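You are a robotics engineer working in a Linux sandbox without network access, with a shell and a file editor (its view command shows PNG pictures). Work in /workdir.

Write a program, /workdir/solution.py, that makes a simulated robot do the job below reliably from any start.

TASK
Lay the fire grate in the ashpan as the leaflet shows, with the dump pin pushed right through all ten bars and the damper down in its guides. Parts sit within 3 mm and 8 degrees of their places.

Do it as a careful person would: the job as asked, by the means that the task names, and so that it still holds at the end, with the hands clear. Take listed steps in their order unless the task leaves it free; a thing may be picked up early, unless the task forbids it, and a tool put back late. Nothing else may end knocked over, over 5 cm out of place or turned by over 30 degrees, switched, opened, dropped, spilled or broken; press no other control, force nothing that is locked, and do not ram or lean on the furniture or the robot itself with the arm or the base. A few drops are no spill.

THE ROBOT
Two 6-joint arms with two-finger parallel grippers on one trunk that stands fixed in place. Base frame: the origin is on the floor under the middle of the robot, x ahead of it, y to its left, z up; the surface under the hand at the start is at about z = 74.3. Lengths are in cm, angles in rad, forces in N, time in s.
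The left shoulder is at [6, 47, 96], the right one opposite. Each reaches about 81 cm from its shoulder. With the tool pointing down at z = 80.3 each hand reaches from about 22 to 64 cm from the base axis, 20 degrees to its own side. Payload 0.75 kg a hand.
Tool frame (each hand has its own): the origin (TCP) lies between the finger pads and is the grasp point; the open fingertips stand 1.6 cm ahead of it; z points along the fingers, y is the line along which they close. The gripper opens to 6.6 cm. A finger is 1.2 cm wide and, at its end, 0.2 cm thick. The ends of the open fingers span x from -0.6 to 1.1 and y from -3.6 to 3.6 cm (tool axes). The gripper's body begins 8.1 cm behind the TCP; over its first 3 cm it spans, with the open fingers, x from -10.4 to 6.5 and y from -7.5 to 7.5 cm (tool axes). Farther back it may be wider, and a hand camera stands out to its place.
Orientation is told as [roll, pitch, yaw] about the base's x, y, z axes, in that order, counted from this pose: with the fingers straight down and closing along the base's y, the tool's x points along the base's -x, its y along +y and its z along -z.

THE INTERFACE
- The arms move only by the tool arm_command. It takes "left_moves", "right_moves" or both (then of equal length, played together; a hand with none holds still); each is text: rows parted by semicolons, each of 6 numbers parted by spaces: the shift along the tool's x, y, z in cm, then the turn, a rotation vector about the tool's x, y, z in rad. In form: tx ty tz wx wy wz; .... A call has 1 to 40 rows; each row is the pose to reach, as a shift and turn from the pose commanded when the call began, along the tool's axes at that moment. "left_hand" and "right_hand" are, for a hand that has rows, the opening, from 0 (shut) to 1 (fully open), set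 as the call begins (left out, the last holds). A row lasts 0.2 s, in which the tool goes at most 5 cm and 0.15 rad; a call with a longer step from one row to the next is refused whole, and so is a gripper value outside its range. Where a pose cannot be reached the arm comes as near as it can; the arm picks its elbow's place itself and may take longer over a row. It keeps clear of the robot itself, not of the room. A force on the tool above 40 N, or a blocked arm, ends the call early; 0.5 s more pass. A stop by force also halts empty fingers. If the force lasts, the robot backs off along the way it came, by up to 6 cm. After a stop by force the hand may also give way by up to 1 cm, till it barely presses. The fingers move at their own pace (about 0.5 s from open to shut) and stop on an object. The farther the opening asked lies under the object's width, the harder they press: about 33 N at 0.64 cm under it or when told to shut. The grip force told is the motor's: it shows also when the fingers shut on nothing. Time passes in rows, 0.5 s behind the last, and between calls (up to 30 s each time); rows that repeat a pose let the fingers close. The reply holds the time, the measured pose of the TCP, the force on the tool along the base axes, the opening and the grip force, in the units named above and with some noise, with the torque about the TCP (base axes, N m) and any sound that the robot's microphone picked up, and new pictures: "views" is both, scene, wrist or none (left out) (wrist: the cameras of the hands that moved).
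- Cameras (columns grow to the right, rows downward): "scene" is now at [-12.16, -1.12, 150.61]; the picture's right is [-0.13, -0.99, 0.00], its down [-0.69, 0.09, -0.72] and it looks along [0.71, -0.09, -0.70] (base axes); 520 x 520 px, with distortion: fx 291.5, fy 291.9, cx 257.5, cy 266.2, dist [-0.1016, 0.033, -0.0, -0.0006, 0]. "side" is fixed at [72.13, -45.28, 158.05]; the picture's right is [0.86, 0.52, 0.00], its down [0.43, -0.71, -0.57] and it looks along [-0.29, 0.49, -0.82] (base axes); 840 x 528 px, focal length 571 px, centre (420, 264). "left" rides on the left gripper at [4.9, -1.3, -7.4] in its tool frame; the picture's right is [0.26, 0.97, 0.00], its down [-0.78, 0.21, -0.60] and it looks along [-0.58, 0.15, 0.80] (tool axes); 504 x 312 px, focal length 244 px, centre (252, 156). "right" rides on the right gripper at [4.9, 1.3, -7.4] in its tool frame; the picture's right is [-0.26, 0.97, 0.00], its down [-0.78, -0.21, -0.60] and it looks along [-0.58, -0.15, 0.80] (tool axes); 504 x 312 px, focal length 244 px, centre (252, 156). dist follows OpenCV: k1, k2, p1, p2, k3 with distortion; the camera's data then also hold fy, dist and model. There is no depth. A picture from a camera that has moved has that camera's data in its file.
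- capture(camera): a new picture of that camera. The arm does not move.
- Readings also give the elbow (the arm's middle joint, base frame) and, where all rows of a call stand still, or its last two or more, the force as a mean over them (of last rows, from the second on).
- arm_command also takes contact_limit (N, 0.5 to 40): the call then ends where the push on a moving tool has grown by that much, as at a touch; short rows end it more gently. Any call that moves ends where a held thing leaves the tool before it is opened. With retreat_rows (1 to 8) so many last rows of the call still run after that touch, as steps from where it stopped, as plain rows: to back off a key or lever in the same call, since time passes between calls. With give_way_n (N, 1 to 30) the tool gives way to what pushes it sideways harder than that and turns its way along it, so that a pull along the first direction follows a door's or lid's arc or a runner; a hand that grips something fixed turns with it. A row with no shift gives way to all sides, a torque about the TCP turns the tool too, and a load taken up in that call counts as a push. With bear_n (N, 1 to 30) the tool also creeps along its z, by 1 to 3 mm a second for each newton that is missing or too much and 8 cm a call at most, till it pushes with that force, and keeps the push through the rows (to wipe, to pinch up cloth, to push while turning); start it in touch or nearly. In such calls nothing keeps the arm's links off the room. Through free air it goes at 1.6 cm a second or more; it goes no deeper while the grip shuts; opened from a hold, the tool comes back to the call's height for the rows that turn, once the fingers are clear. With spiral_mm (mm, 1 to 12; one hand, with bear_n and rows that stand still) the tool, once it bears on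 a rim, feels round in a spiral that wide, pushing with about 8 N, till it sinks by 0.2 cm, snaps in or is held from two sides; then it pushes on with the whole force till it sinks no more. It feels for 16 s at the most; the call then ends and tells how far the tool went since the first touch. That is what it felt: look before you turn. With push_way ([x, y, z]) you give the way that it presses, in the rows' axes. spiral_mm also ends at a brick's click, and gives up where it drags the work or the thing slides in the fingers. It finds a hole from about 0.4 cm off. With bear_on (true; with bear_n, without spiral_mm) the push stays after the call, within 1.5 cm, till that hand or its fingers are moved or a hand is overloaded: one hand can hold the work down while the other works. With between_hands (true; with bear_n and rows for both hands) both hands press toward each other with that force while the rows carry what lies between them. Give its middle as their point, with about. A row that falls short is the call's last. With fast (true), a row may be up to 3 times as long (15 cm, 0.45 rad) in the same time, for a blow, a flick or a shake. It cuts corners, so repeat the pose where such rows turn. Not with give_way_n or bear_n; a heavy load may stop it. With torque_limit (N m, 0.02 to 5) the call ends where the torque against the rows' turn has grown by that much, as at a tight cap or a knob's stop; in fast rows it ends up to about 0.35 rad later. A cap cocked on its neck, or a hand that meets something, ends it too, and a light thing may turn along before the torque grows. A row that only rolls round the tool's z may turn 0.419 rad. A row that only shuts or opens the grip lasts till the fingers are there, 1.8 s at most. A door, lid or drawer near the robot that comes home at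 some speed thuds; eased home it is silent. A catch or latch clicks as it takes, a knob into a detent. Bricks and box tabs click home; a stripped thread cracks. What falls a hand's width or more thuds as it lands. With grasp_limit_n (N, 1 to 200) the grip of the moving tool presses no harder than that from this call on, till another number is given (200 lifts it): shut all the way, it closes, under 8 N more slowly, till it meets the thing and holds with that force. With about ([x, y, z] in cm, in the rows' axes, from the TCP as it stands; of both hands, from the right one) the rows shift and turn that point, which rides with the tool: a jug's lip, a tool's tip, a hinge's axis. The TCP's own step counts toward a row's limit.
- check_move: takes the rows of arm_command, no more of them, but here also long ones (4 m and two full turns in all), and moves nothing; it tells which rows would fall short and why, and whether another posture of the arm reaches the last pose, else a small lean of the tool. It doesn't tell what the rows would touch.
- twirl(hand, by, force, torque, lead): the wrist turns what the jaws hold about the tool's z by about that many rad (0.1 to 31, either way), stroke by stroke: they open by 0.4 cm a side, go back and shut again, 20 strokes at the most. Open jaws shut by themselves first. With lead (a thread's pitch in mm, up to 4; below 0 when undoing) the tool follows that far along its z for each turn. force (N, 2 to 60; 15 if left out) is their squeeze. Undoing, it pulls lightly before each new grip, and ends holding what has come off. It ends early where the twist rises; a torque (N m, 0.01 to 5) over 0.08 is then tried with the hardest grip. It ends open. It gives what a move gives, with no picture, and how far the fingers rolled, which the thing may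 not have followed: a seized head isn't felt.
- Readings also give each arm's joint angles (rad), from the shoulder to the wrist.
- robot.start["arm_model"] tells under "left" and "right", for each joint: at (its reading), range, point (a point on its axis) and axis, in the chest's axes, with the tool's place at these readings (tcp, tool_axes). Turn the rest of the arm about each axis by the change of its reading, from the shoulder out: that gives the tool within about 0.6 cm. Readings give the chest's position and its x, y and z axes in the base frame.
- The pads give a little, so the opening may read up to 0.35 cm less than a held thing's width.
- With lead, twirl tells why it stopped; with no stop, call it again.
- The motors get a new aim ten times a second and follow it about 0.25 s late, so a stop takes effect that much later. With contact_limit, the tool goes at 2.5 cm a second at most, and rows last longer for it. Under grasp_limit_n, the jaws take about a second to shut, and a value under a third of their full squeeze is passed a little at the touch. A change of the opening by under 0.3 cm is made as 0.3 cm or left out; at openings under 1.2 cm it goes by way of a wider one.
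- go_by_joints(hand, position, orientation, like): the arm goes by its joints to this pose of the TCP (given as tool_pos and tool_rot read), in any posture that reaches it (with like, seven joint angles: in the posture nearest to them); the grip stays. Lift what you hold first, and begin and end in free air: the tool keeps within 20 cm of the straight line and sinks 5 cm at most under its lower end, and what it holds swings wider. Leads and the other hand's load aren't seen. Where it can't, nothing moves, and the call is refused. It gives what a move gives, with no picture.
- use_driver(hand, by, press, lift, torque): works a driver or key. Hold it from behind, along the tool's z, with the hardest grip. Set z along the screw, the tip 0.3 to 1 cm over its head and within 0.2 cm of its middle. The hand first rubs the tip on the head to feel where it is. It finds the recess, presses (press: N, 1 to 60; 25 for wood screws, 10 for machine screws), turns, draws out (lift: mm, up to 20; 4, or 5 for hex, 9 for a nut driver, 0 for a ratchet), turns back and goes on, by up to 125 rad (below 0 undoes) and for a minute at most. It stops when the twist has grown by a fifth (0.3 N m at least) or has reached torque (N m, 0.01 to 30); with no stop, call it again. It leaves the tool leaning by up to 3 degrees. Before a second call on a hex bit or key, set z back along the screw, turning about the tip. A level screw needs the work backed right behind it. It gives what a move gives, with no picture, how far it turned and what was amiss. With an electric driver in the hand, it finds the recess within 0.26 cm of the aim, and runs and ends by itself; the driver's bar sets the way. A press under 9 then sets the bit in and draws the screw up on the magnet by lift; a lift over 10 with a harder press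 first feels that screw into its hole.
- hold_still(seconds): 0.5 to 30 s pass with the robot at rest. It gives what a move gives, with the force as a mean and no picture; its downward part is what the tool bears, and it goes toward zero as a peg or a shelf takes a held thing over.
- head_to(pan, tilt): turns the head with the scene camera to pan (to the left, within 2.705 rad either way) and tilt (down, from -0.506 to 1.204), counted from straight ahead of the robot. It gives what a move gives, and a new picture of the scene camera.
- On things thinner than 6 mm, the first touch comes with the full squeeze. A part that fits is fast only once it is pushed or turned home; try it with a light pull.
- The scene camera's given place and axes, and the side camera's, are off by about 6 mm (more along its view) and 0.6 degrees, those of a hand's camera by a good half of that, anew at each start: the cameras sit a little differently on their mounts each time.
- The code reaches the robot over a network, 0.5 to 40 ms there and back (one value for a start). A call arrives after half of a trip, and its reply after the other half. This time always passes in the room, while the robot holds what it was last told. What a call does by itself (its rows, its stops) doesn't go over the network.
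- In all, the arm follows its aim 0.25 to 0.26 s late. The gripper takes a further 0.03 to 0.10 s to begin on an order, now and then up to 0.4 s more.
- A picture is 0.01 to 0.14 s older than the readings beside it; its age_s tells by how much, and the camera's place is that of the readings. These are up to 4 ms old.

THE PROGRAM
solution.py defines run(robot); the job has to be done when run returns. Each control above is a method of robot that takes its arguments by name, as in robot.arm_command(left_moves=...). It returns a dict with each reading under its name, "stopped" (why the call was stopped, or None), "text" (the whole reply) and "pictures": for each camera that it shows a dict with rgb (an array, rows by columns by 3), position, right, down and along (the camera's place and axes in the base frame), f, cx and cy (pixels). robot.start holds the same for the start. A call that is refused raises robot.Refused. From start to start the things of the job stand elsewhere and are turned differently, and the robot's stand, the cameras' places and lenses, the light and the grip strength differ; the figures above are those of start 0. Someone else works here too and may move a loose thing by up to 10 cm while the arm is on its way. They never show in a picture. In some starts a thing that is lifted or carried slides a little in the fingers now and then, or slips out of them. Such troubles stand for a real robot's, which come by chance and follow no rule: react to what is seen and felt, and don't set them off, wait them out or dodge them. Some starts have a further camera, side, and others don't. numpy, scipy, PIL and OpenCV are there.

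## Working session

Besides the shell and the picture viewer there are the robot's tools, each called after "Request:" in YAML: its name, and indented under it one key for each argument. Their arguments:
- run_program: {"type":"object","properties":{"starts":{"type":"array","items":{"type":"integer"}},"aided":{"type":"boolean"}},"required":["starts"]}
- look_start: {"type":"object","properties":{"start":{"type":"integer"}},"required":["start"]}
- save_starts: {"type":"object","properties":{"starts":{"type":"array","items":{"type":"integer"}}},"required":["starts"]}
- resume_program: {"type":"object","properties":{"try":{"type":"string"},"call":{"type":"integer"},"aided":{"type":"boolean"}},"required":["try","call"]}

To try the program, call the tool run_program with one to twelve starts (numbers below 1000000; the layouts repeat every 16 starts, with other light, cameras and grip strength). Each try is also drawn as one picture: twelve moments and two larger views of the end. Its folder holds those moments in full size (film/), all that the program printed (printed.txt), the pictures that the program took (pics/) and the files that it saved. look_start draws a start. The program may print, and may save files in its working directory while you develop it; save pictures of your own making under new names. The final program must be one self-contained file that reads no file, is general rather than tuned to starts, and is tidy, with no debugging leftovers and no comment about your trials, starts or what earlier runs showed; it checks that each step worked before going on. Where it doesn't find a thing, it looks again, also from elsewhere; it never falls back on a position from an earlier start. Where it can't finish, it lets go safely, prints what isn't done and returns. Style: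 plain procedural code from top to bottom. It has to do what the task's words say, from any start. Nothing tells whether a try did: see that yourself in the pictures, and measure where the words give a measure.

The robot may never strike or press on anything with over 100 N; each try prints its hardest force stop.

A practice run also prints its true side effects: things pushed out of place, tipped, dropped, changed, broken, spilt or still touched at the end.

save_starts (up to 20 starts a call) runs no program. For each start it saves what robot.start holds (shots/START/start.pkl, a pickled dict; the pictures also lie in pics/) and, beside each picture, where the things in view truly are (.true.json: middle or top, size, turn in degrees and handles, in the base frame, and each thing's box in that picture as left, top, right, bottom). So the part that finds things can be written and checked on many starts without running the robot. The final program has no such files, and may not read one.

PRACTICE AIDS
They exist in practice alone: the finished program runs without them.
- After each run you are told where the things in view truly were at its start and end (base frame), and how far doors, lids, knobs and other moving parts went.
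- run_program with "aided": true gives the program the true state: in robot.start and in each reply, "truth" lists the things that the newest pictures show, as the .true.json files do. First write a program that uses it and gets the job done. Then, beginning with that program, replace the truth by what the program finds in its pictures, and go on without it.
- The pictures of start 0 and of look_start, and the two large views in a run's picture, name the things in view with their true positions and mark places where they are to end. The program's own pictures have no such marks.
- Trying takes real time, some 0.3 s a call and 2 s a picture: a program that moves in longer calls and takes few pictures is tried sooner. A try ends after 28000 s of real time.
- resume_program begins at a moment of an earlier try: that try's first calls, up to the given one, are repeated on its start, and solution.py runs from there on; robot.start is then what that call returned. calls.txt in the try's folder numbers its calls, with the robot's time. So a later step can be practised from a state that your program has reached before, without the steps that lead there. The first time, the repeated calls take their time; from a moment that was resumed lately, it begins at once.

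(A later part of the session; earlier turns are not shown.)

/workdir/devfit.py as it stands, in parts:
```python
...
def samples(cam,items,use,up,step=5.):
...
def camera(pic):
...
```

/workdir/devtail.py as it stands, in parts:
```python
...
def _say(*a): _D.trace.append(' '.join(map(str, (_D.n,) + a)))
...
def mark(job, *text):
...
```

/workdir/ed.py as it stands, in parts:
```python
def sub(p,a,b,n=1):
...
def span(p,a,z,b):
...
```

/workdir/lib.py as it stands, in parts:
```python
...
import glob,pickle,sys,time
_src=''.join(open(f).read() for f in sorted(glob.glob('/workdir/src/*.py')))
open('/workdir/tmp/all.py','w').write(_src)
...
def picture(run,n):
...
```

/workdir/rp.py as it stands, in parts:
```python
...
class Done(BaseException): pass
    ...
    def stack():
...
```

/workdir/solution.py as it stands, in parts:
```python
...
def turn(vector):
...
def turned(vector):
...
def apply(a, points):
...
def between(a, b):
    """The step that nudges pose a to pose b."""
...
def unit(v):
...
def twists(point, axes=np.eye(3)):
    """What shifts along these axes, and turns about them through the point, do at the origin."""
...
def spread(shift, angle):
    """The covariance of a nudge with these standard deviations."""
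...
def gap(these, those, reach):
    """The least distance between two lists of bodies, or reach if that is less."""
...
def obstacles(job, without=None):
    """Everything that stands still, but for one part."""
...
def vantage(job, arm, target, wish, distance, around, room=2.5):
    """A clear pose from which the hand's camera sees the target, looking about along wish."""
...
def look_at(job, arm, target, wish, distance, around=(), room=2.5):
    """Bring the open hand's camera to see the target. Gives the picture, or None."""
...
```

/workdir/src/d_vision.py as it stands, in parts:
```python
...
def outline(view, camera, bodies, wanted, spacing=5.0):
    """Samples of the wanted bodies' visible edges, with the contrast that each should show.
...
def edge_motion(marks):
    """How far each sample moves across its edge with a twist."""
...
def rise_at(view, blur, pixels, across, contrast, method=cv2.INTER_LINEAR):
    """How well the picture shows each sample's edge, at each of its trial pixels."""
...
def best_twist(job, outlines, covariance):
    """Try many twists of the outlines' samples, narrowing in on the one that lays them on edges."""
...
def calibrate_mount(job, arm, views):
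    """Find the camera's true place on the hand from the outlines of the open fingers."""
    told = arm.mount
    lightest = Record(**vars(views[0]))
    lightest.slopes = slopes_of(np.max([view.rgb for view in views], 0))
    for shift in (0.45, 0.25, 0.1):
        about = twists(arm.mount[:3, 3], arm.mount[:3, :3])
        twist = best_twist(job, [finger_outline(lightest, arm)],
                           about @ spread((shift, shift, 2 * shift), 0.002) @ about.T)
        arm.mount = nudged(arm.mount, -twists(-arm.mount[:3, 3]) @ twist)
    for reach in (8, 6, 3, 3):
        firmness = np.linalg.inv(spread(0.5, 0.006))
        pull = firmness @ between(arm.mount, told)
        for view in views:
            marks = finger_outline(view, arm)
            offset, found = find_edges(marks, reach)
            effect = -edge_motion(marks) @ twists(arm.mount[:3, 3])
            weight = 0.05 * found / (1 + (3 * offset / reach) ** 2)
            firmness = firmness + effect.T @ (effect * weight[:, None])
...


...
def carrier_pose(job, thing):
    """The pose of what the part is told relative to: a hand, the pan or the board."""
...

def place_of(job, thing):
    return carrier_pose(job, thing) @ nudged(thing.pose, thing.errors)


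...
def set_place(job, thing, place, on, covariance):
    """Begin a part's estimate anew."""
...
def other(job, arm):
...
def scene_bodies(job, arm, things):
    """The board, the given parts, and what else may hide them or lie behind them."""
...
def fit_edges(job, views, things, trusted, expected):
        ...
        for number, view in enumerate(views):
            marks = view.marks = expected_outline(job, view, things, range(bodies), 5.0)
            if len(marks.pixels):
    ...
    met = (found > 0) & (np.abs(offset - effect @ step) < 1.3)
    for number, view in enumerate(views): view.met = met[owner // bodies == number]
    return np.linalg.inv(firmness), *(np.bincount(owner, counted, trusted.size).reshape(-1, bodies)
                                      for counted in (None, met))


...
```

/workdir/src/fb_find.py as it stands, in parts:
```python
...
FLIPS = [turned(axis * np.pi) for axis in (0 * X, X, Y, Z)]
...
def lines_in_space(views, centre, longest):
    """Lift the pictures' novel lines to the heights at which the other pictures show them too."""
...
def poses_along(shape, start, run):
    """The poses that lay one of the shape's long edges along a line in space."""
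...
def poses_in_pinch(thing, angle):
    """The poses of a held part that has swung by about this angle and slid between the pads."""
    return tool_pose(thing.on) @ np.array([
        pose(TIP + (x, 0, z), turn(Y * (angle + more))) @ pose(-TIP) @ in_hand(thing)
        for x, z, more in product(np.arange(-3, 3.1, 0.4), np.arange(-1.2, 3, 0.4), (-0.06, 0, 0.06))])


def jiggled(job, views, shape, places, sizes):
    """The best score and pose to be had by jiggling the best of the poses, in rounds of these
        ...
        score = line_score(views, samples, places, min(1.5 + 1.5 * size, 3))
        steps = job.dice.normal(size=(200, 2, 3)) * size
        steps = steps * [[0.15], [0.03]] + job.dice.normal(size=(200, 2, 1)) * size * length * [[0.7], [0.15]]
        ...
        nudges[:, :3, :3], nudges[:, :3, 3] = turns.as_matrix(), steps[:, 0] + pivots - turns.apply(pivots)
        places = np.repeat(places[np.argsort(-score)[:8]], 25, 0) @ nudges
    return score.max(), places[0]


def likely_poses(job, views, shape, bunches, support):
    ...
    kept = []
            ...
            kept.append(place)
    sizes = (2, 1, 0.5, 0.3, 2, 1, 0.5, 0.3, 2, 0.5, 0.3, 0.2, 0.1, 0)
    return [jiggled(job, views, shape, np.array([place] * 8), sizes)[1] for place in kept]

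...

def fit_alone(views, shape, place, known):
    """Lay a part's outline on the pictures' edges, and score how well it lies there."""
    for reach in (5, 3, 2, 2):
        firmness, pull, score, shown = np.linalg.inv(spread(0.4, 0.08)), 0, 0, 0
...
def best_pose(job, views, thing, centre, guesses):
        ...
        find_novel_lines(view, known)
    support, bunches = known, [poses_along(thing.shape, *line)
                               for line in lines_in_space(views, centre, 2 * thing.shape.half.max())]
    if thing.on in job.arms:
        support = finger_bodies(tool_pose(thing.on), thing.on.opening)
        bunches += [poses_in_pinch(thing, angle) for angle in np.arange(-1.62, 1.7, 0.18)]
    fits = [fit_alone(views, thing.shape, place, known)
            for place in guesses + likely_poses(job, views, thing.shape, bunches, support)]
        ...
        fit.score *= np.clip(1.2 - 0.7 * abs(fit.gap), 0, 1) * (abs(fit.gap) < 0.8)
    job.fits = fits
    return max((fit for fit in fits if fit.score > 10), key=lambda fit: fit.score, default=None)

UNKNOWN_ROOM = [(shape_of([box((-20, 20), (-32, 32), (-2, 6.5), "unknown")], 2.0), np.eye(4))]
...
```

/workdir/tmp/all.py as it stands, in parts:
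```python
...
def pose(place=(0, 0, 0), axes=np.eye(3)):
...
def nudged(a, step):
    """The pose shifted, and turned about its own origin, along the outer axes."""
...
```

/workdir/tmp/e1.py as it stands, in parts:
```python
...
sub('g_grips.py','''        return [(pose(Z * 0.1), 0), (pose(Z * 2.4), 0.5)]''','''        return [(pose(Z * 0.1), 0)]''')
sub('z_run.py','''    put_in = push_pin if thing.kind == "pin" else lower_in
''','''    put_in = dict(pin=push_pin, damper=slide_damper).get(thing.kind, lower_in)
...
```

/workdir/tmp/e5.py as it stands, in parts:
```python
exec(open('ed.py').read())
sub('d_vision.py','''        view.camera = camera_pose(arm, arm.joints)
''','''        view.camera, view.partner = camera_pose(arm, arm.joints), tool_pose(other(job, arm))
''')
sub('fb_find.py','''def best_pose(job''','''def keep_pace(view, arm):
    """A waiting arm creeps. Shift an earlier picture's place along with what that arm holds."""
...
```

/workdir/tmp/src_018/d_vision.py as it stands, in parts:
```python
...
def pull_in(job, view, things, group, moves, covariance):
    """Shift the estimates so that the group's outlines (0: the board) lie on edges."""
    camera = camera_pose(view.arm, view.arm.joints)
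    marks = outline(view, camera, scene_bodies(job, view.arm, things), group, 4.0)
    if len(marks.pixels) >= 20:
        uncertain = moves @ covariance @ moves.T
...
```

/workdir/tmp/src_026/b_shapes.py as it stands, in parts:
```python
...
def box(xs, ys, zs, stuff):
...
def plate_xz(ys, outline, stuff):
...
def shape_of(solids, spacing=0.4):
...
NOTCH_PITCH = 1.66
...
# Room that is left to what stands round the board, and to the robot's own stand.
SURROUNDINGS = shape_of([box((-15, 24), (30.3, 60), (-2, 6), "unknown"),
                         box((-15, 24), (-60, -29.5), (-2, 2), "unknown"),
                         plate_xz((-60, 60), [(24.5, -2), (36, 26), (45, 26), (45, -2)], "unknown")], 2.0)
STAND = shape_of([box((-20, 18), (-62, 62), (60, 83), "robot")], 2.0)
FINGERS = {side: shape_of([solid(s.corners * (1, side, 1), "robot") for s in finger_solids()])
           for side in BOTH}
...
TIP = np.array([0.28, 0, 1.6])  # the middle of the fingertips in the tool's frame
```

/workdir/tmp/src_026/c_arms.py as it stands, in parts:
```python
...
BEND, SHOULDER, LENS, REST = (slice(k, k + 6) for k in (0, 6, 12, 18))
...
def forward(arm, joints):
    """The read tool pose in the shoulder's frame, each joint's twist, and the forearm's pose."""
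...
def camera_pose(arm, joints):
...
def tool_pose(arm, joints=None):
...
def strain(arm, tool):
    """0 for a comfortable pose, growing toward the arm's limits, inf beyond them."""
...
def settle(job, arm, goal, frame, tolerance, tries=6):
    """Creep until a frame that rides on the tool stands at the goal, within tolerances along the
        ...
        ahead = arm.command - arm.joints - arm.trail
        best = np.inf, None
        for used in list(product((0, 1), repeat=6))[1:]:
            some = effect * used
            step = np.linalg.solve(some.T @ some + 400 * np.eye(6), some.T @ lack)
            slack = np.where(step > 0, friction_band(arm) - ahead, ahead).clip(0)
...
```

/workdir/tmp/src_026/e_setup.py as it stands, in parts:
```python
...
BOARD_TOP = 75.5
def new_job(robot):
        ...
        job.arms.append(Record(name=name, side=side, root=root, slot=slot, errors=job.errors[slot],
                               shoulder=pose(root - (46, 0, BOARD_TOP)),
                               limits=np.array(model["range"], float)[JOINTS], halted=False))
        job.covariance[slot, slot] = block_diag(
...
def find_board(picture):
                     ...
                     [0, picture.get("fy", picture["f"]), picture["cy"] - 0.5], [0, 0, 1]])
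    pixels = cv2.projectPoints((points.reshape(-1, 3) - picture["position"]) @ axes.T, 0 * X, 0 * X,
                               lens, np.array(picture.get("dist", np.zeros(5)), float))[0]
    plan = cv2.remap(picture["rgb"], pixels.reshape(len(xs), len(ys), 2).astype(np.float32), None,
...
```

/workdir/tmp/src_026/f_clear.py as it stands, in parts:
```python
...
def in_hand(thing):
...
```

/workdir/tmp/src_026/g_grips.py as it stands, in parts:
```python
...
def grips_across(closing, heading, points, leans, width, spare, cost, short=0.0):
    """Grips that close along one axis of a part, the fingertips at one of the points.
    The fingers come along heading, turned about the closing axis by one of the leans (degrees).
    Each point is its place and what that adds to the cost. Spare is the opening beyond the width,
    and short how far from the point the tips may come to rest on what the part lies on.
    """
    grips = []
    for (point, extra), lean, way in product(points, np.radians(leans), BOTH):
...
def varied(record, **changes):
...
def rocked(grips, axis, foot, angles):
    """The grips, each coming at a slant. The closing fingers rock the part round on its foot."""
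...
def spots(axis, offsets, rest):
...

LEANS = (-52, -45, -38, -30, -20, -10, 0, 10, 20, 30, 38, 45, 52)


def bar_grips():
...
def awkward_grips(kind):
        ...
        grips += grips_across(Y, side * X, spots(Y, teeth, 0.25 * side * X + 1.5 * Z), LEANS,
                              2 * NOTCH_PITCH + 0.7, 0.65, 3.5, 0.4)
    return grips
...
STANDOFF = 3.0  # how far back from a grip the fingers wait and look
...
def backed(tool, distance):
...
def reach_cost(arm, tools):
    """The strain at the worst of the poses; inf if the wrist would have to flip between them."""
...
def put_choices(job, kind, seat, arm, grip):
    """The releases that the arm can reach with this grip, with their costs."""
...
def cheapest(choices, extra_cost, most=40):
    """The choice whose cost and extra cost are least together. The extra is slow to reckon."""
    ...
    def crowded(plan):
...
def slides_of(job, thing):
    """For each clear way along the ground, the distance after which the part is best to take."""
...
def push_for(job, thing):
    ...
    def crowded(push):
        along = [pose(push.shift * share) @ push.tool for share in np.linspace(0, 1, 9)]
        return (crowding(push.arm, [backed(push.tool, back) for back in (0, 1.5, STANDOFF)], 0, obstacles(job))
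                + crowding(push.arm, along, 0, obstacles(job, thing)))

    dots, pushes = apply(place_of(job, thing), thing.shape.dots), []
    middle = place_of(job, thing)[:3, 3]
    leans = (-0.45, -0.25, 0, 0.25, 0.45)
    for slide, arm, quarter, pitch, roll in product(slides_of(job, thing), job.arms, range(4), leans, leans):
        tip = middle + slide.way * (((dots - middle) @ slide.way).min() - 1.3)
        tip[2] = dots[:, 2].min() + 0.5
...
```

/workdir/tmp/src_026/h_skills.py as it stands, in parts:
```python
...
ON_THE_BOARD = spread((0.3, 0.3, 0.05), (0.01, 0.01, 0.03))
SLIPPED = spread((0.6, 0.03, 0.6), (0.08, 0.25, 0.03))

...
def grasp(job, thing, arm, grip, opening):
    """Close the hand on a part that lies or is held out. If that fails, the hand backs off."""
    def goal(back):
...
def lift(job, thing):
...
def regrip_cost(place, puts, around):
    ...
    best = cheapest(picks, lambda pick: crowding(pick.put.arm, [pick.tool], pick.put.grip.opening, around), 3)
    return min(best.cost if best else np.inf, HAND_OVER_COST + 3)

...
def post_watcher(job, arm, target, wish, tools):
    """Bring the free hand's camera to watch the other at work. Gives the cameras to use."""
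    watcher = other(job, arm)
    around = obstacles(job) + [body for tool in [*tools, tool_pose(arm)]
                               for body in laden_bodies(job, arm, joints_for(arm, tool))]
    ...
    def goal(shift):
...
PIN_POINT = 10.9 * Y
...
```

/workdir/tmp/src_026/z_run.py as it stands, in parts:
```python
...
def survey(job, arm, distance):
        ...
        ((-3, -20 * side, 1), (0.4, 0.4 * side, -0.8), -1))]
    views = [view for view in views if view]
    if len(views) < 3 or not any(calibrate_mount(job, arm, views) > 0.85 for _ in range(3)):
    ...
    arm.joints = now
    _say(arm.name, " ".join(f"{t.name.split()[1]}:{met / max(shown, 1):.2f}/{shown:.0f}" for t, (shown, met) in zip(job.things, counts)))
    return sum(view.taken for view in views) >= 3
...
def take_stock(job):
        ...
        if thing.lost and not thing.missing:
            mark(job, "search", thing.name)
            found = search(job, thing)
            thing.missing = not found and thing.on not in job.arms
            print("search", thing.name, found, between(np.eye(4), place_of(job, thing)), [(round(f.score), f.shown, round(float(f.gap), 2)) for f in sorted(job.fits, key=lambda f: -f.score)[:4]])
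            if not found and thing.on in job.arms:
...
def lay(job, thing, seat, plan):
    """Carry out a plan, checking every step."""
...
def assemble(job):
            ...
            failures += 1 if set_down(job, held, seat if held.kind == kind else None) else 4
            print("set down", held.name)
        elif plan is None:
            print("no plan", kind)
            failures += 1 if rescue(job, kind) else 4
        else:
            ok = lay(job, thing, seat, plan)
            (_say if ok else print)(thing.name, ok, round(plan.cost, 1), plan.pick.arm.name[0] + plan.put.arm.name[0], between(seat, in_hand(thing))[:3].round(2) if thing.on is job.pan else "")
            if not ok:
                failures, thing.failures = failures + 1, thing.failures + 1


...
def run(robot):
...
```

```bash
cd /workdir; cat > tmp/e6.py <<'E'
exec(open('ed.py').read())
F='fb_find.py'
sub(F,'''def fit_alone(views, shape, place, known):
    """Lay a part's outline on the pictures' edges, and score how well it lies there."""
''','''def fit_alone(job, views, thing, place, known):
    """Lay the outline of a part, and of what lies in it, on the pictures' edges, and score it."""
    shape, contents = thing.shape, [t for t in job.things if t.on is thing]
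''')
sub(F,'''        for view in views:
            marks = outline(view, view.camera, [(shape, place)] + known + view.robot, [0], 3.0)
''','''        own = [(shape, place)] + [(t.shape, place @ carried_pose(t)) for t in contents]
        for view in views:
            marks = outline(view, view.camera, own + known + view.robot, range(len(own)), 3.0)
''')
sub(F,'fit_alone(views, thing.shape, ','fit_alone(job, views, thing, ',0)
sub(F,'    job.fits = fits\n','')
import glob,os
for f in glob.glob('src/*.py'):
    s=open(f).read(); open(f,'w').write(s.replace('in_hand(','carried_pose('))
sub('f_clear.py','''def carried_pose(thing):
    return nudged(thing.pose, thing.errors)


''','')
sub('d_vision.py','''def place_of(job, thing):
    return carrier_pose(job, thing) @ nudged(thing.pose, thing.errors)
''','''def own_pose(thing):
    """The part's pose relative to its carrier."""
    return nudged(thing.pose, thing.errors)


def place_of(job, thing):
    return carrier_pose(job, thing) @ own_pose(thing)
''')
for f in glob.glob('src/*.py'):
    s=open(f).read(); open(f,'w').write(s.replace('carried_pose(','own_pose('))
sub('d_vision.py','marks = view.marks = expected','marks = expected')
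sub('d_vision.py','    for number, view in enumerate(views): view.met = met[owner // bodies == number]\n','')
sub('e_setup.py','shoulder=pose(root - (46, 0, BOARD_TOP)),\n                               ','')
F='z_run.py'
s=open('src/'+F).read()
L=[l for l in s.split('\n') if not any(k in l for k in ('_say(arm.name','mark(job','print("search"','print("set down"','print("no plan"','(_say if ok'))]
open('src/'+F,'w').write('\n'.join(L))
sub(F,'''        else:
            ok = lay(job, thing, seat, plan)
            if not ok:
                failures, thing.failures = failures + 1, thing.failures + 1
''','''        elif not lay(job, thing, seat, plan):
            failures, thing.failures = failures + 1, thing.failures + 1
''')
E
python tmp/e6.py; grep -n "arm.shoulder\|\.shoulder" src/*.py | head -20; grep -n "HOVER\|STATIONS" src/*.py; awk 'length>100 {print FILENAME":"FNR": "length}' src/*.py | wc -l;  awk 'length>100 {print FILENAME":"FNR": "$0}' src/*.py
```

```text
src/c_arms.py:47:    shoulder = nudged(arm.shoulder, arm.errors[SHOULDER])
src/c_arms.py:63:    shoulder = nudged(arm.shoulder, arm.errors[SHOULDER])
src/e_setup.py:67:        arm.shoulder = inverse(board) @ pose(arm.root)
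src/e_setup.py:68:        moves[arm.slot][SHOULDER] = twists(-arm.shoulder[:3, 3])
src/fb_find.py:250:              key=lambda arm: np.linalg.norm(arm.shoulder[:3, 3] - target))
src/fb_find.py:251:    out = unit((target - arm.shoulder[:3, 3]) * (1, 1, 0))
src/g_grips.py:120:HOVER = dict(bearer=5.0 * Z, bar=3.0 * Z, pin=-21.5 * Y, damper=4.6 * Z - 0.8 * X)
src/g_grips.py:202:    hover = pose(HOVER[kind], release[:3, :3])
src/h_skills.py:207:STATIONS = dict(bearer=(5.0 * Z, 3.3 * Z, (0.07, 0.15, 0.2, 0.025, 0.04, 0.01), 0.55),
src/h_skills.py:219:    arm, (hover, aim, tolerance, ahead) = thing.on, STATIONS[thing.kind]
50
src/b_shapes.py:155:                          plate_xz((-60, 60), [(24.5, -2), (36, 26), (45, 26), (45, -2)], "unknown")], 2.0)
src/c_arms.py:70:     by_joint = twists(shoulder[:3, 3], shoulder[:3, :3]) @ forward(arm, joints + arm.errors[BEND])[1]
src/c_arms.py:80:     room = (np.minimum(joints - arm.limits[:, 0], arm.limits[:, 1] - joints) * (1, 4, 1, 1, 1, 1)).min()
src/d_vision.py:82:     share = (np.arange(len(edge)) - np.repeat(np.cumsum(counts) - counts, counts) + 0.5) / counts[edge]
src/d_vision.py:127:     by_shift = marks.view.focal * np.array([[1 / z, 0 * z, -x / z ** 2], [0 * z, 1 / z, -y / z ** 2]])
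src/d_vision.py:140:     du, dv = (cv2.remap(image, pixels.astype(np.float32), None, method) for image in view.slopes[blur])
src/d_vision.py:167:             rise = rise_at(marks.view, blur, marks.pixels[some, None] + tries @ motion.transpose(0, 2, 1),
src/d_vision.py:177:     rounds = [(3.0, 1500), (3.0, 700)] * int(np.trace(sway) > 30) + [(1.5, 600), (1.5, 400), (1.5, 300)]
src/d_vision.py:322:     return outline(view, camera_pose(view.arm, view.arm.joints), scene_bodies(job, view.arm, things),
src/d_vision.py:344:     twist, motion = best_twist(job, expected, uncertain), np.vstack(list(map(edge_motion, expected)))
src/e_setup.py:40:     points = np.stack([*np.meshgrid(xs, ys, indexing="ij"), np.full((len(xs), len(ys)), BOARD_TOP)], 2)
src/fb_find.py:47:     for start, end in (line.reshape(2, 2) for lines in found if lines is not None for line in lines):
src/fb_find.py:75:             ends = eye + rays[:, None] * ((levels - eye[2]) / np.minimum(rays[:, 2:], -0.01))[..., None]
src/fb_find.py:89:         if len(kept) < 40 and all(np.linalg.norm(np.cross([start - a, start + run - a], unit(b))) > 0.4
src/fb_find.py:90:                                   or abs((start + run / 2 - a - b / 2) @ unit(b)) > 3 for a, b in kept):
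src/fb_find.py:96:     """Points along a shape's outer edges, and beyond the ends of its longest, where none may run."""
src/fb_find.py:116:     axes, origins = np.float32(places[:, :3, :3]).transpose(0, 2, 1), np.float32(places[:, None, :3, 3])
src/fb_find.py:148:         for x, z, more in product(np.arange(-3, 3.1, 0.4), np.arange(-1.2, 3, 0.4), (-0.06, 0, 0.06))])
src/fb_find.py:158:         steps = steps * [[0.15], [0.03]] + job.dice.normal(size=(200, 2, 1)) * size * length * [[0.7], [0.15]]
src/fb_find.py:162:         nudges[:, :3, :3], nudges[:, :3, 3] = turns.as_matrix(), steps[:, 0] + pivots - turns.apply(pivots)
src/fb_find.py:168:     """The few poses, from among bunches of them, that fit best and come near what must bear them."""
src/fb_find.py:173:                 min(np.linalg.norm(between(place @ flip, one) * (1, 1, 1, 3, 3, 3)) for flip in FLIPS) > 1
src/fb_find.py:230:                                for line in lines_in_space(views, centre, 2 * thing.shape.half.max())]
src/g_grips.py:28:     return [varied(grip, rock=pose(foot) @ turned(axis * angle) @ pose(-foot), opening=grip.opening + sweep,
src/g_grips.py:56:         grips += grips_across(Y, -Z, spots(Y, teeth, height * Z), leans, 2 * NOTCH_PITCH + 0.7, 0.65, 2)
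src/g_grips.py:95:         grips += grips_across(Y, -side * Z, spots(X, (-3, 0, 3), 0.6 * side * Z), LEANS[2:-2], 0.8, 0.45, 3)
src/g_grips.py:98:         grips += rocked(grips_across(X, -side * Z, spots(Y, teeth[1::2], 0.9 * side * Z), LEANS[::2],
src/g_grips.py:118:              bar=[pose((0, side * (k + 0.5) * NOTCH_PITCH, 5.77)) for side in BOTH for k in range(5)],
src/g_grips.py:175:             cost += 0.15 * abs(roll) + sum(2 * (g is grip) + (g.width == grip.width) for g in thing.missed)
src/g_grips.py:203:     return [frame @ nudged(hover, between(hover, release) * share) @ grip.tool for share in (0, 0.5, 1)]
src/g_grips.py:212:             cost += reach_cost(arm, tools + [backed(tools[-1], STANDOFF)]) + 0.3 * (1 + tools[-1][2, 2])
src/g_grips.py:236:         axes = turn(Z * yaw) @ turn(Y * pitch) @ turn(X * roll) @ np.array([np.cross(left, up), left, up])
src/g_grips.py:241:             + 4 * max(0, (place @ grip.tool)[2, 2] + 0.5) for arm, grip in ((giver, given), (taker, taken)))
src/g_grips.py:275:     direct = cheapest([Record(pick=pick, put=put, cost=pick.cost + put.cost + 0.3 * abs(pick.roll - put.roll))
src/g_grips.py:314:         return (crowding(push.arm, [backed(push.tool, back) for back in (0, 1.5, STANDOFF)], 0, obstacles(job))
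src/g_grips.py:320:     for slide, arm, quarter, pitch, roll in product(slides_of(job, thing), job.arms, range(4), leans, leans):
src/g_grips.py:326:         cost = reach_cost(arm, [backed(tool, STANDOFF), tool, pose(shift) @ tool]) + pitch ** 2 + roll ** 2
src/h_skills.py:68:     set_place(job, thing, tool_pose(arm) @ held, arm, spread((0.12, 0.03, 0.12), (0.02, 0.04, 0.01)))
src/h_skills.py:126:     picks = [Record(put=put, tool=place @ put.grip.tool, cost=put.cost + put.grip.cost) for put in puts]
src/h_skills.py:129:     best = cheapest(picks, lambda pick: crowding(pick.put.arm, [pick.tool], pick.put.grip.opening, around), 3)
src/h_skills.py:150:         if (place @ tool)[2, 2] < -0.45 and (np.abs(apply(place, thing.shape.dots)[:, :2]) < (15, 26)).all():
src/h_skills.py:170:         settle(job, arm, backed(tool, back) @ pose(TIP), pose(TIP), (0.2, 0.2, 0.15 + 0.2 * back, 1, 1, 1))
src/h_skills.py:173:     set_place(job, thing, pose(push.shift - unit(push.shift)) @ place_of(job, thing), None, ON_THE_BOARD)
src/h_skills.py:184:         post = vantage(job, watcher, apply(place_of(job, job.pan), target), wish, distance, around, 3.5)
src/h_skills.py:194:     """Look and steer in turn until a point of the held part stands at the goal. False if it slipped."""
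src/h_skills.py:246:     the pan's wall, which leads it behind the lip, and across to its guide, which centres the rest."""
src/h_skills.py:298:     return thing.kind == "pin" and here[1, 1] > 0.9 and np.hypot(*hole[::2]) < 0.6 and hole[1] < 10.9
src/z_run.py:8:     views = [look_at(job, arm, target, wish, distance + more, UNKNOWN_ROOM, 3.0) for target, wish, more in (
src/z_run.py:9:         ((-5, -14 * side, 1), (0.6, 0, -0.8), 6), ((-11, -10 * side, 1), (-0.1, 0.6 * side, -0.8), 0),
src/z_run.py:132:         if not (grasp(job, thing, pick.arm, pick.grip, pick.opening) and (begun or lift(job, thing))):
```

```bash
cd /workdir; cat > tmp/e7.py <<'E'
exec(open('ed.py').read())
sub('b_shapes.py','''SURROUNDINGS = shape_of([box((-15, 24), (30.3, 60), (-2, 6), "unknown"),
                         box((-15, 24), (-60, -29.5), (-2, 2), "unknown"),
                         plate_xz((-60, 60), [(24.5, -2), (36, 26), (45, 26), (45, -2)], "unknown")], 2.0)
''','''SURROUNDINGS = shape_of([
    box((-15, 24), (30.3, 60), (-2, 6), "unknown"),
    box((-15, 24), (-60, -29.5), (-2, 2), "unknown"),
    plate_xz((-60, 60), [(24.5, -2), (36, 26), (45, 26), (45, -2)], "unknown")], 2.0)
''')
F='c_arms.py'
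sub(F,'''    by_joint = twists(shoulder[:3, 3], shoulder[:3, :3]) @ forward(arm, joints + arm.errors[BEND])[1]
    return np.hstack([by_joint, twists(shoulder[:3, 3]),
''','''    by_joint = forward(arm, joints + arm.errors[BEND])[1]
    return np.hstack([twists(shoulder[:3, 3], shoulder[:3, :3]) @ by_joint, twists(shoulder[:3, 3]),
''')
sub(F,'''    room = (np.minimum(joints - arm.limits[:, 0], arm.limits[:, 1] - joints) * (1, 4, 1, 1, 1, 1)).min()
''','''    margins = np.minimum(joints - arm.limits[:, 0], arm.limits[:, 1] - joints)
    room = (margins * (1, 4, 1, 1, 1, 1)).min()
''')
F='d_vision.py'
sub(F,'''    share = (np.arange(len(edge)) - np.repeat(np.cumsum(counts) - counts, counts) + 0.5) / counts[edge]
''','''    share = (np.arange(len(edge)) - (np.cumsum(counts) - counts)[edge] + 0.5) / counts[edge]
''')
sub(F,'''    by_shift = marks.view.focal * np.array([[1 / z, 0 * z, -x / z ** 2], [0 * z, 1 / z, -y / z ** 2]])
    by_shift = by_shift.transpose(2, 0, 1) @ marks.camera[:3, :3].T
''','''    by_shift = np.array([[1 / z, 0 * z, -x / z ** 2], [0 * z, 1 / z, -y / z ** 2]])
    by_shift = marks.view.focal * by_shift.transpose(2, 0, 1) @ marks.camera[:3, :3].T
''')
sub(F,'''    du, dv = (cv2.remap(image, pixels.astype(np.float32), None, method) for image in view.slopes[blur])
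''','''    du, dv = (cv2.remap(image, np.float32(pixels), None, method) for image in view.slopes[blur])
''')
sub(F,'''            rise = rise_at(marks.view, blur, marks.pixels[some, None] + tries @ motion.transpose(0, 2, 1),
                           marks.across[some], marks.contrast[some])
''','''            pixels = marks.pixels[some, None] + tries @ motion.transpose(0, 2, 1)
            rise = rise_at(marks.view, blur, pixels, marks.across[some], marks.contrast[some])
''')
sub(F,'''    rounds = [(3.0, 1500), (3.0, 700)] * int(np.trace(sway) > 30) + [(1.5, 600), (1.5, 400), (1.5, 300)]
''','''    rounds = [(3.0, 1500), (3.0, 700)] if np.trace(sway) > 30 else []
    rounds += [(1.5, 600), (1.5, 400), (1.5, 300)]
''')
sub(F,'''    return outline(view, camera_pose(view.arm, view.arm.joints), scene_bodies(job, view.arm, things),
                   group, spacing)
''','''    camera = camera_pose(view.arm, view.arm.joints)
    return outline(view, camera, scene_bodies(job, view.arm, things), group, spacing)
''')
sub(F,'''    twist, motion = best_twist(job, expected, uncertain), np.vstack(list(map(edge_motion, expected)))
''','''    twist = best_twist(job, expected, uncertain)
    motion = np.vstack([edge_motion(marks) for marks in expected])
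''')
sub('e_setup.py','''    points = np.stack([*np.meshgrid(xs, ys, indexing="ij"), np.full((len(xs), len(ys)), BOARD_TOP)], 2)
''','''    points = np.array([(x, y, BOARD_TOP) for x in xs for y in ys])
''')
sub('e_setup.py','(points.reshape(-1, 3) - picture["position"]) @ axes.T, 0 * X, 0 * X,\n                               lens, ','(points - picture["position"]) @ axes.T, 0 * X, 0 * X, lens,\n                               ')
F='fb_find.py'
sub(F,'''    for start, end in (line.reshape(2, 2) for lines in found if lines is not None for line in lines):
''','''    for start, end in (one.reshape(2, 2) for lines in found if lines is not None for one in lines):
''')
sub(F,'''            ends = eye + rays[:, None] * ((levels - eye[2]) / np.minimum(rays[:, 2:], -0.01))[..., None]
''','''            depths = (levels - eye[2]) / np.minimum(rays[:, 2:], -0.01)
            ends = eye + rays[:, None] * depths[..., None]
''')
sub(F,'''        if len(kept) < 40 and all(np.linalg.norm(np.cross([start - a, start + run - a], unit(b))) > 0.4
                                  or abs((start + run / 2 - a - b / 2) @ unit(b)) > 3 for a, b in kept):
''','''        if len(kept) < 40 and all(
                np.linalg.norm(np.cross([start - a, start + run - a], unit(b))) > 0.4
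                or abs((start + run / 2 - a - b / 2) @ unit(b)) > 3 for a, b in kept):
''')
sub(F,'''"""Points along a shape's outer edges, and beyond the ends of its longest, where none may run."""''','''"""Points along a shape's outer edges, and past the ends of its longest, where none may run."""''')
sub(F,'''    axes, origins = np.float32(places[:, :3, :3]).transpose(0, 2, 1), np.float32(places[:, None, :3, 3])
''','''    places = np.float32(places)
    axes, origins = places[:, :3, :3].transpose(0, 2, 1), places[:, None, :3, 3]
''')
sub(F,'''    return tool_pose(thing.on) @ np.array([
        pose(TIP + (x, 0, z), turn(Y * (angle + more))) @ pose(-TIP) @ own_pose(thing)
        for x, z, more in product(np.arange(-3, 3.1, 0.4), np.arange(-1.2, 3, 0.4), (-0.06, 0, 0.06))])
''','''    slips = product(np.arange(-3, 3.1, 0.4), np.arange(-1.2, 3, 0.4), (-0.06, 0, 0.06))
    slips = np.array([pose(TIP + (x, 0, z), turn(Y * (angle + more))) for x, z, more in slips])
    return tool_pose(thing.on) @ slips @ pose(-TIP) @ own_pose(thing)
''')
span(F,'        steps = job.dice.normal(size=(200, 2, 3)) * size','        places = np.repeat(places[np.argsort','''        steps = size * (job.dice.normal(size=(200, 2, 3)) * [[0.15], [0.03]]
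                        + job.dice.normal(size=(200, 2, 1)) * length * [[0.7], [0.15]])
        steps[::25] = 0
        pivots, turns = job.dice.choice(samples.points, 200), Rotation.from_rotvec(steps[:, 1])
        nudges = np.tile(np.eye(4), (200, 1, 1))
        nudges[:, :3, :3] = turns.as_matrix()
        nudges[:, :3, 3] = steps[:, 0] + pivots - turns.apply(pivots)
''')
span(F,'''    """The few poses, from among bunches''','''    sizes = (2, 1, 0.5''','''    """The few poses, from among bunches of them, that fit best and lie near a support."""
    def differs(place, one):
        return all(np.linalg.norm(between(place @ flip, one) * (1, 1, 1, 3, 3, 3)) > 1
                   for flip in FLIPS)

    found = [jiggled(job, views, shape, places, (1, 0.7, 0.5, 0.3, 0.2, 0)) for places in bunches]
    kept = []
    for _, place in sorted(found, key=lambda pair: -pair[0]):
        if (len(kept) < 6 and abs(gap([(shape, place)], support, 2)) < 1.5
                and all(differs(place, one) for one in kept)):
            kept.append(place)
''')
sub(F,'''    support, bunches = known, [poses_along(thing.shape, *line)
                               for line in lines_in_space(views, centre, 2 * thing.shape.half.max())]
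''','''    lines = lines_in_space(views, centre, 2 * thing.shape.half.max())
    support, bunches = known, [poses_along(thing.shape, *line) for line in lines]
''')
F='g_grips.py'
sub(F,'''    Each point is its place and what that adds to the cost. Spare is the opening beyond the width,
    and short how far from the point the tips may come to rest on what the part lies on.
''','''    Each point is its place and what that adds to the cost. Spare is the opening beyond the width
    (in a tight place the least opening has to do), and short how far from the point the tips may
    come to rest on what the part lies on.
''')
sub(F,'''    return [varied(grip, rock=pose(foot) @ turned(axis * angle) @ pose(-foot), opening=grip.opening + sweep,
                   least=grip.least + sweep, cost=grip.cost + 2 + 4 * abs(angle))
''','''    return [varied(grip, rock=pose(foot) @ turned(axis * angle) @ pose(-foot),
                   opening=grip.opening + sweep, least=grip.least + sweep,
                   cost=grip.cost + 2 + 4 * abs(angle))
''')
sub(F,'''        grips += grips_across(Y, -Z, spots(Y, teeth, height * Z), leans, 2 * NOTCH_PITCH + 0.7, 0.65, 2)
''','''        grips += grips_across(Y, -Z, spots(Y, teeth, height * Z), leans, THREE_TEETH, 0.65, 2)
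''')
sub(F,'''LEANS = (-52, -45, -38, -30, -20, -10, 0, 10, 20, 30, 38, 45, 52)
''','''LEANS = (-52, -45, -38, -30, -20, -10, 0, 10, 20, 30, 38, 45, 52)
THREE_TEETH = 2 * NOTCH_PITCH + 0.7
''')
sub(F,'''        grips += grips_across(Y, -side * Z, spots(X, (-3, 0, 3), 0.6 * side * Z), LEANS[2:-2], 0.8, 0.45, 3)
''','''        grips += grips_across(Y, -side * Z, spots(X, (-3, 0, 3), 0.6 * side * Z), LEANS[2:-2],
                              0.8, 0.45, 3)
''')
sub(F,'''        grips += rocked(grips_across(X, -side * Z, spots(Y, teeth[1::2], 0.9 * side * Z), LEANS[::2],
                                     0.6, 1.0, 0, 0.2), Y, -1.5 * side * Z, angles)
''','''        grips += rocked(grips_across(X, -side * Z, spots(Y, teeth[1::2], 0.9 * side * Z),
                                     LEANS[::2], 0.6, 1.0, 0, 0.2), Y, -1.5 * side * Z, angles)
''')
sub(F,'2 * NOTCH_PITCH + 0.7, 0.65, 3.5, 0.4)','THREE_TEETH, 0.65, 3.5, 0.4)')
sub(F,'''             bar=[pose((0, side * (k + 0.5) * NOTCH_PITCH, 5.77)) for side in BOTH for k in range(5)],
''','''             bar=[pose((0, side * (k + 0.5) * NOTCH_PITCH, 5.77))
                  for side in BOTH for k in range(5)],
''')
sub(F,'''            cost += 0.15 * abs(roll) + sum(2 * (g is grip) + (g.width == grip.width) for g in thing.missed)
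            choices.append(Record(arm=arm, grip=grip, cost=cost, roll=roll, crowding=None))
''','''            cost += sum(2 * (tried is grip) + (tried.width == grip.width) for tried in thing.missed)
            choices.append(Record(arm=arm, grip=grip, cost=cost + 0.15 * abs(roll), roll=roll,
                                  crowding=None))
''')
sub(F,'''    return [frame @ nudged(hover, between(hover, release) * share) @ grip.tool for share in (0, 0.5, 1)]
''','''    return [frame @ nudged(hover, between(hover, release) * share) @ grip.tool
            for share in (0, 0.5, 1)]
''')
sub(F,'''            cost += reach_cost(arm, tools + [backed(tools[-1], STANDOFF)]) + 0.3 * (1 + tools[-1][2, 2])
''','''            cost += reach_cost(arm, tools + [backed(tools[-1], STANDOFF)])
            cost += 0.3 * (1 + tools[-1][2, 2])
''')
sub(F,'''    best = np.inf
    for yaw, pitch, roll in product((0, -0.5, 0.5), (-0.25, -0.6, 0.15), (0, -0.25, 0.25)):
        axes = turn(Z * yaw) @ turn(Y * pitch) @ turn(X * roll) @ np.array([np.cross(left, up), left, up])
''','''    best, level = np.inf, np.array([np.cross(left, up), left, up])
    for yaw, pitch, roll in product((0, -0.5, 0.5), (-0.25, -0.6, 0.15), (0, -0.25, 0.25)):
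        axes = turn(Z * yaw) @ turn(Y * pitch) @ turn(X * roll) @ level
''')
sub(F,'''            + 4 * max(0, (place @ grip.tool)[2, 2] + 0.5) for arm, grip in ((giver, given), (taker, taken)))
''','''            + 4 * max(0, (place @ grip.tool)[2, 2] + 0.5)
            for arm, grip in ((giver, given), (taker, taken)))
''')
sub(F,'''    direct = cheapest([Record(pick=pick, put=put, cost=pick.cost + put.cost + 0.3 * abs(pick.roll - put.roll))
                       for pick in picks
                       for put in put_choices(job, thing.kind, seat, pick.arm, pick.grip)], crowded)
''','''    plans = [Record(pick=pick, put=put, cost=pick.cost + put.cost + 0.3 * abs(pick.roll - put.roll))
             for pick in picks for put in put_choices(job, thing.kind, seat, pick.arm, pick.grip)]
    direct = cheapest(plans, crowded)
''')
sub(F,'''        along = [pose(push.shift * share) @ push.tool for share in np.linspace(0, 1, 9)]
        return (crowding(push.arm, [backed(push.tool, back) for back in (0, 1.5, STANDOFF)], 0, obstacles(job))
''','''        down = [backed(push.tool, back) for back in (0, 1.5, STANDOFF)]
        along = [pose(push.shift * share) @ push.tool for share in np.linspace(0, 1, 9)]
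        return (crowding(push.arm, down, 0, obstacles(job))
''')
sub(F,'''    middle = place_of(job, thing)[:3, 3]
    leans = (-0.45, -0.25, 0, 0.25, 0.45)
    for slide, arm, quarter, pitch, roll in product(slides_of(job, thing), job.arms, range(4), leans, leans):
''','''    middle, slides = place_of(job, thing)[:3, 3], slides_of(job, thing)
    leans = (-0.45, -0.25, 0, 0.25, 0.45)
    for slide, arm, quarter, pitch, roll in product(slides, job.arms, range(4), leans, leans):
''')
sub(F,'''        cost = reach_cost(arm, [backed(tool, STANDOFF), tool, pose(shift) @ tool]) + pitch ** 2 + roll ** 2
        pushes.append(Record(arm=arm, tool=tool, shift=shift, cost=cost + slide.cost))
''','''        cost = reach_cost(arm, [backed(tool, STANDOFF), tool, pose(shift) @ tool]) + slide.cost
        pushes.append(Record(arm=arm, tool=tool, shift=shift, cost=cost + pitch ** 2 + roll ** 2))
''')
F='h_skills.py'
sub(F,'''    set_place(job, thing, tool_pose(arm) @ held, arm, spread((0.12, 0.03, 0.12), (0.02, 0.04, 0.01)))
''','''    set_place(job, thing, tool_pose(arm) @ held, arm, JUST_GRASPED)
''')
sub(F,'''SLIPPED = spread(''','''JUST_GRASPED = spread((0.12, 0.03, 0.12), (0.02, 0.04, 0.01))
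SLIPPED = spread(''')
span(F,'''    picks = [Record(put=put, tool=place @ put.grip.tool''','''    return min(best.cost if best''','''    def crowded(pick):
        return crowding(pick.arm, [pick.tool], pick.opening, around)

    picks = [Record(arm=put.arm, tool=place @ put.grip.tool, opening=put.grip.opening,
                    cost=put.cost + put.grip.cost) for put in puts]
    for pick in picks:
        pick.cost += strain(pick.arm, pick.tool) if pick.tool[2, 2] < -0.6 else np.inf
    best = cheapest(picks, crowded, 3)
''')
sub(F,'''        if (place @ tool)[2, 2] < -0.45 and (np.abs(apply(place, thing.shape.dots)[:, :2]) < (15, 26)).all():
''','''        on_board = (np.abs(apply(place, thing.shape.dots)[:, :2]) < (15, 26)).all()
        if on_board and (place @ tool)[2, 2] < -0.45:
''')
sub(F,'''        settle(job, arm, backed(tool, back) @ pose(TIP), pose(TIP), (0.2, 0.2, 0.15 + 0.2 * back, 1, 1, 1))
''','''        settle(job, arm, backed(tool, back) @ pose(TIP), pose(TIP),
               (0.2, 0.2, 0.15 + 0.2 * back, 1, 1, 1))
''')
sub(F,'''    set_place(job, thing, pose(push.shift - unit(push.shift)) @ place_of(job, thing), None, ON_THE_BOARD)
''','''    pushed = pose(push.shift - unit(push.shift)) @ place_of(job, thing)
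    set_place(job, thing, pushed, None, ON_THE_BOARD)
''')
sub(F,'''    watcher = other(job, arm)
''','''    watcher, target = other(job, arm), apply(place_of(job, job.pan), target)
''')
sub(F,'vantage(job, watcher, apply(place_of(job, job.pan), target), wish,','vantage(job, watcher, target, wish,')
sub(F,'"""Look and steer in turn until a point of the held part stands at the goal. False if it slipped."""','"""Look and steer in turn until a point of the held part is at the goal. False if it slipped."""')
sub(F,'''    the pan's wall, which leads it behind the lip, and across to its guide, which centres the rest."""''','''    the pan's wall, which leads it behind the lip, and across to its guide, which centres it."""''')
sub(F,'''    return thing.kind == "pin" and here[1, 1] > 0.9 and np.hypot(*hole[::2]) < 0.6 and hole[1] < 10.9
''','''    lined_up = here[1, 1] > 0.9 and np.hypot(*hole[::2]) < 0.6
    return thing.kind == "pin" and lined_up and hole[1] < PIN_POINT[1]
''')
F='z_run.py'
span(F,'''    views = [look_at(job, arm, target, wish, distance + more''','''    views = [view for view in views if view]''','''    sights = (((-5, -14 * side, 1), (0.6, 0, -0.8), 6),
              ((-11, -10 * side, 1), (-0.1, 0.6 * side, -0.8), 0),
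              ((0, -4 * side, 3), (0.2, 0.7 * side, -0.7), 0),
              ((7, -16 * side, 1), (0.7, 0, -0.7), 1),
              ((-3, -20 * side, 1), (0.4, 0.4 * side, -0.8), -1))
    views = [look_at(job, arm, target, wish, distance + more, UNKNOWN_ROOM, 3.0)
             for target, wish, more in sights]
''')
sub(F,'''        if not (grasp(job, thing, pick.arm, pick.grip, pick.opening) and (begun or lift(job, thing))):
            return False
''','''        if not grasp(job, thing, pick.arm, pick.grip, pick.opening):
            return False
        if not begun and not lift(job, thing):
            return False
''')
import glob
for f in glob.glob('src/*.py'):
    s=open(f).read().strip('\n'); open(f,'w').write(s+('\n' if 'z_run' in f else '\n\n\n'))
E
python tmp/e7.py; awk 'length>100 {print FILENAME":"FNR": "$0}' src/*.py; ./build.sh final; grep -n -B3 -A2 "^# -----" solution.py | head -80
```

```text
13-from scipy.spatial import ConvexHull
14-from scipy.spatial.transform import Rotation
15-
16:# ---------------------------------------------------------------- poses (4 x 4, cm and rad)
17-
18-X, Y, Z = np.eye(3)
--
73-    return np.diag(np.r_[np.ones(3) * shift, np.ones(3) * angle] ** 2)
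74-
75-
76:# ---------------------------------------------------------------- shapes
77-
78-# Rough colours of upward and of upright faces. They only tell which way an edge's contrast goes.
--
237-TIP = np.array([0.28, 0, 1.6])  # the middle of the fingertips in the tool's frame
238-
239-
240:# ---------------------------------------------------------------- the arms
241-
242-FULL_OPENING = 6.6
--
462-            break
463-
464-
465:# ---------------------------------------------------------------- seeing
466-
467-
--
687-    return np.mean((found > 0) & (np.abs(offset) < 2))
688-
689-
690:# ---------------------------------------------------------------- keeping track
691-
692-SEEN = 0.5  # the share of a part's edges that must show where they are expected
--
898-        job.pan.credit -= 30 * (share < SEEN - 0.1)
899-
900-
901:# ---------------------------------------------------------------- setting up
902-
903-# Where the board's holders would keep each kind of part. The cameras check every one.
--
971-    job.board_drift = moves @ np.diag([0.012, 0.012, 0, 0, 0, 0.0004]) ** 2 @ moves.T
972-
973-
974:# ---------------------------------------------------------------- keeping clear
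975-
976-CARRIED = spread((0.3, 0.01, 0.3), (0.005, 0.05, 0.005))  # how a part may slide between the pads
--
1125-    return snap(job, arm)
1126-
1127-
1128:# ---------------------------------------------------------------- finding a part anew
1129-
1130-WAYS = 12  # the directions that lines in a picture are sorted into
--
1414-    return False
1415-
1416-
1417:# ---------------------------------------------------------------- grips and plans
1418-
1419-
--
1754-    return cheapest(pushes, crowded)
1755-
1756-
1757:# ---------------------------------------------------------------- handling
1758-
1759-ON_THE_BOARD = spread((0.3, 0.3, 0.05), (0.01, 0.01, 0.03))
--
2117-    return spot(job, eyes, thing, spread((0.1, 1, 0.3), 0.05))
2118-
2119-
2120:# ---------------------------------------------------------------- the job
2121-
2122-
```

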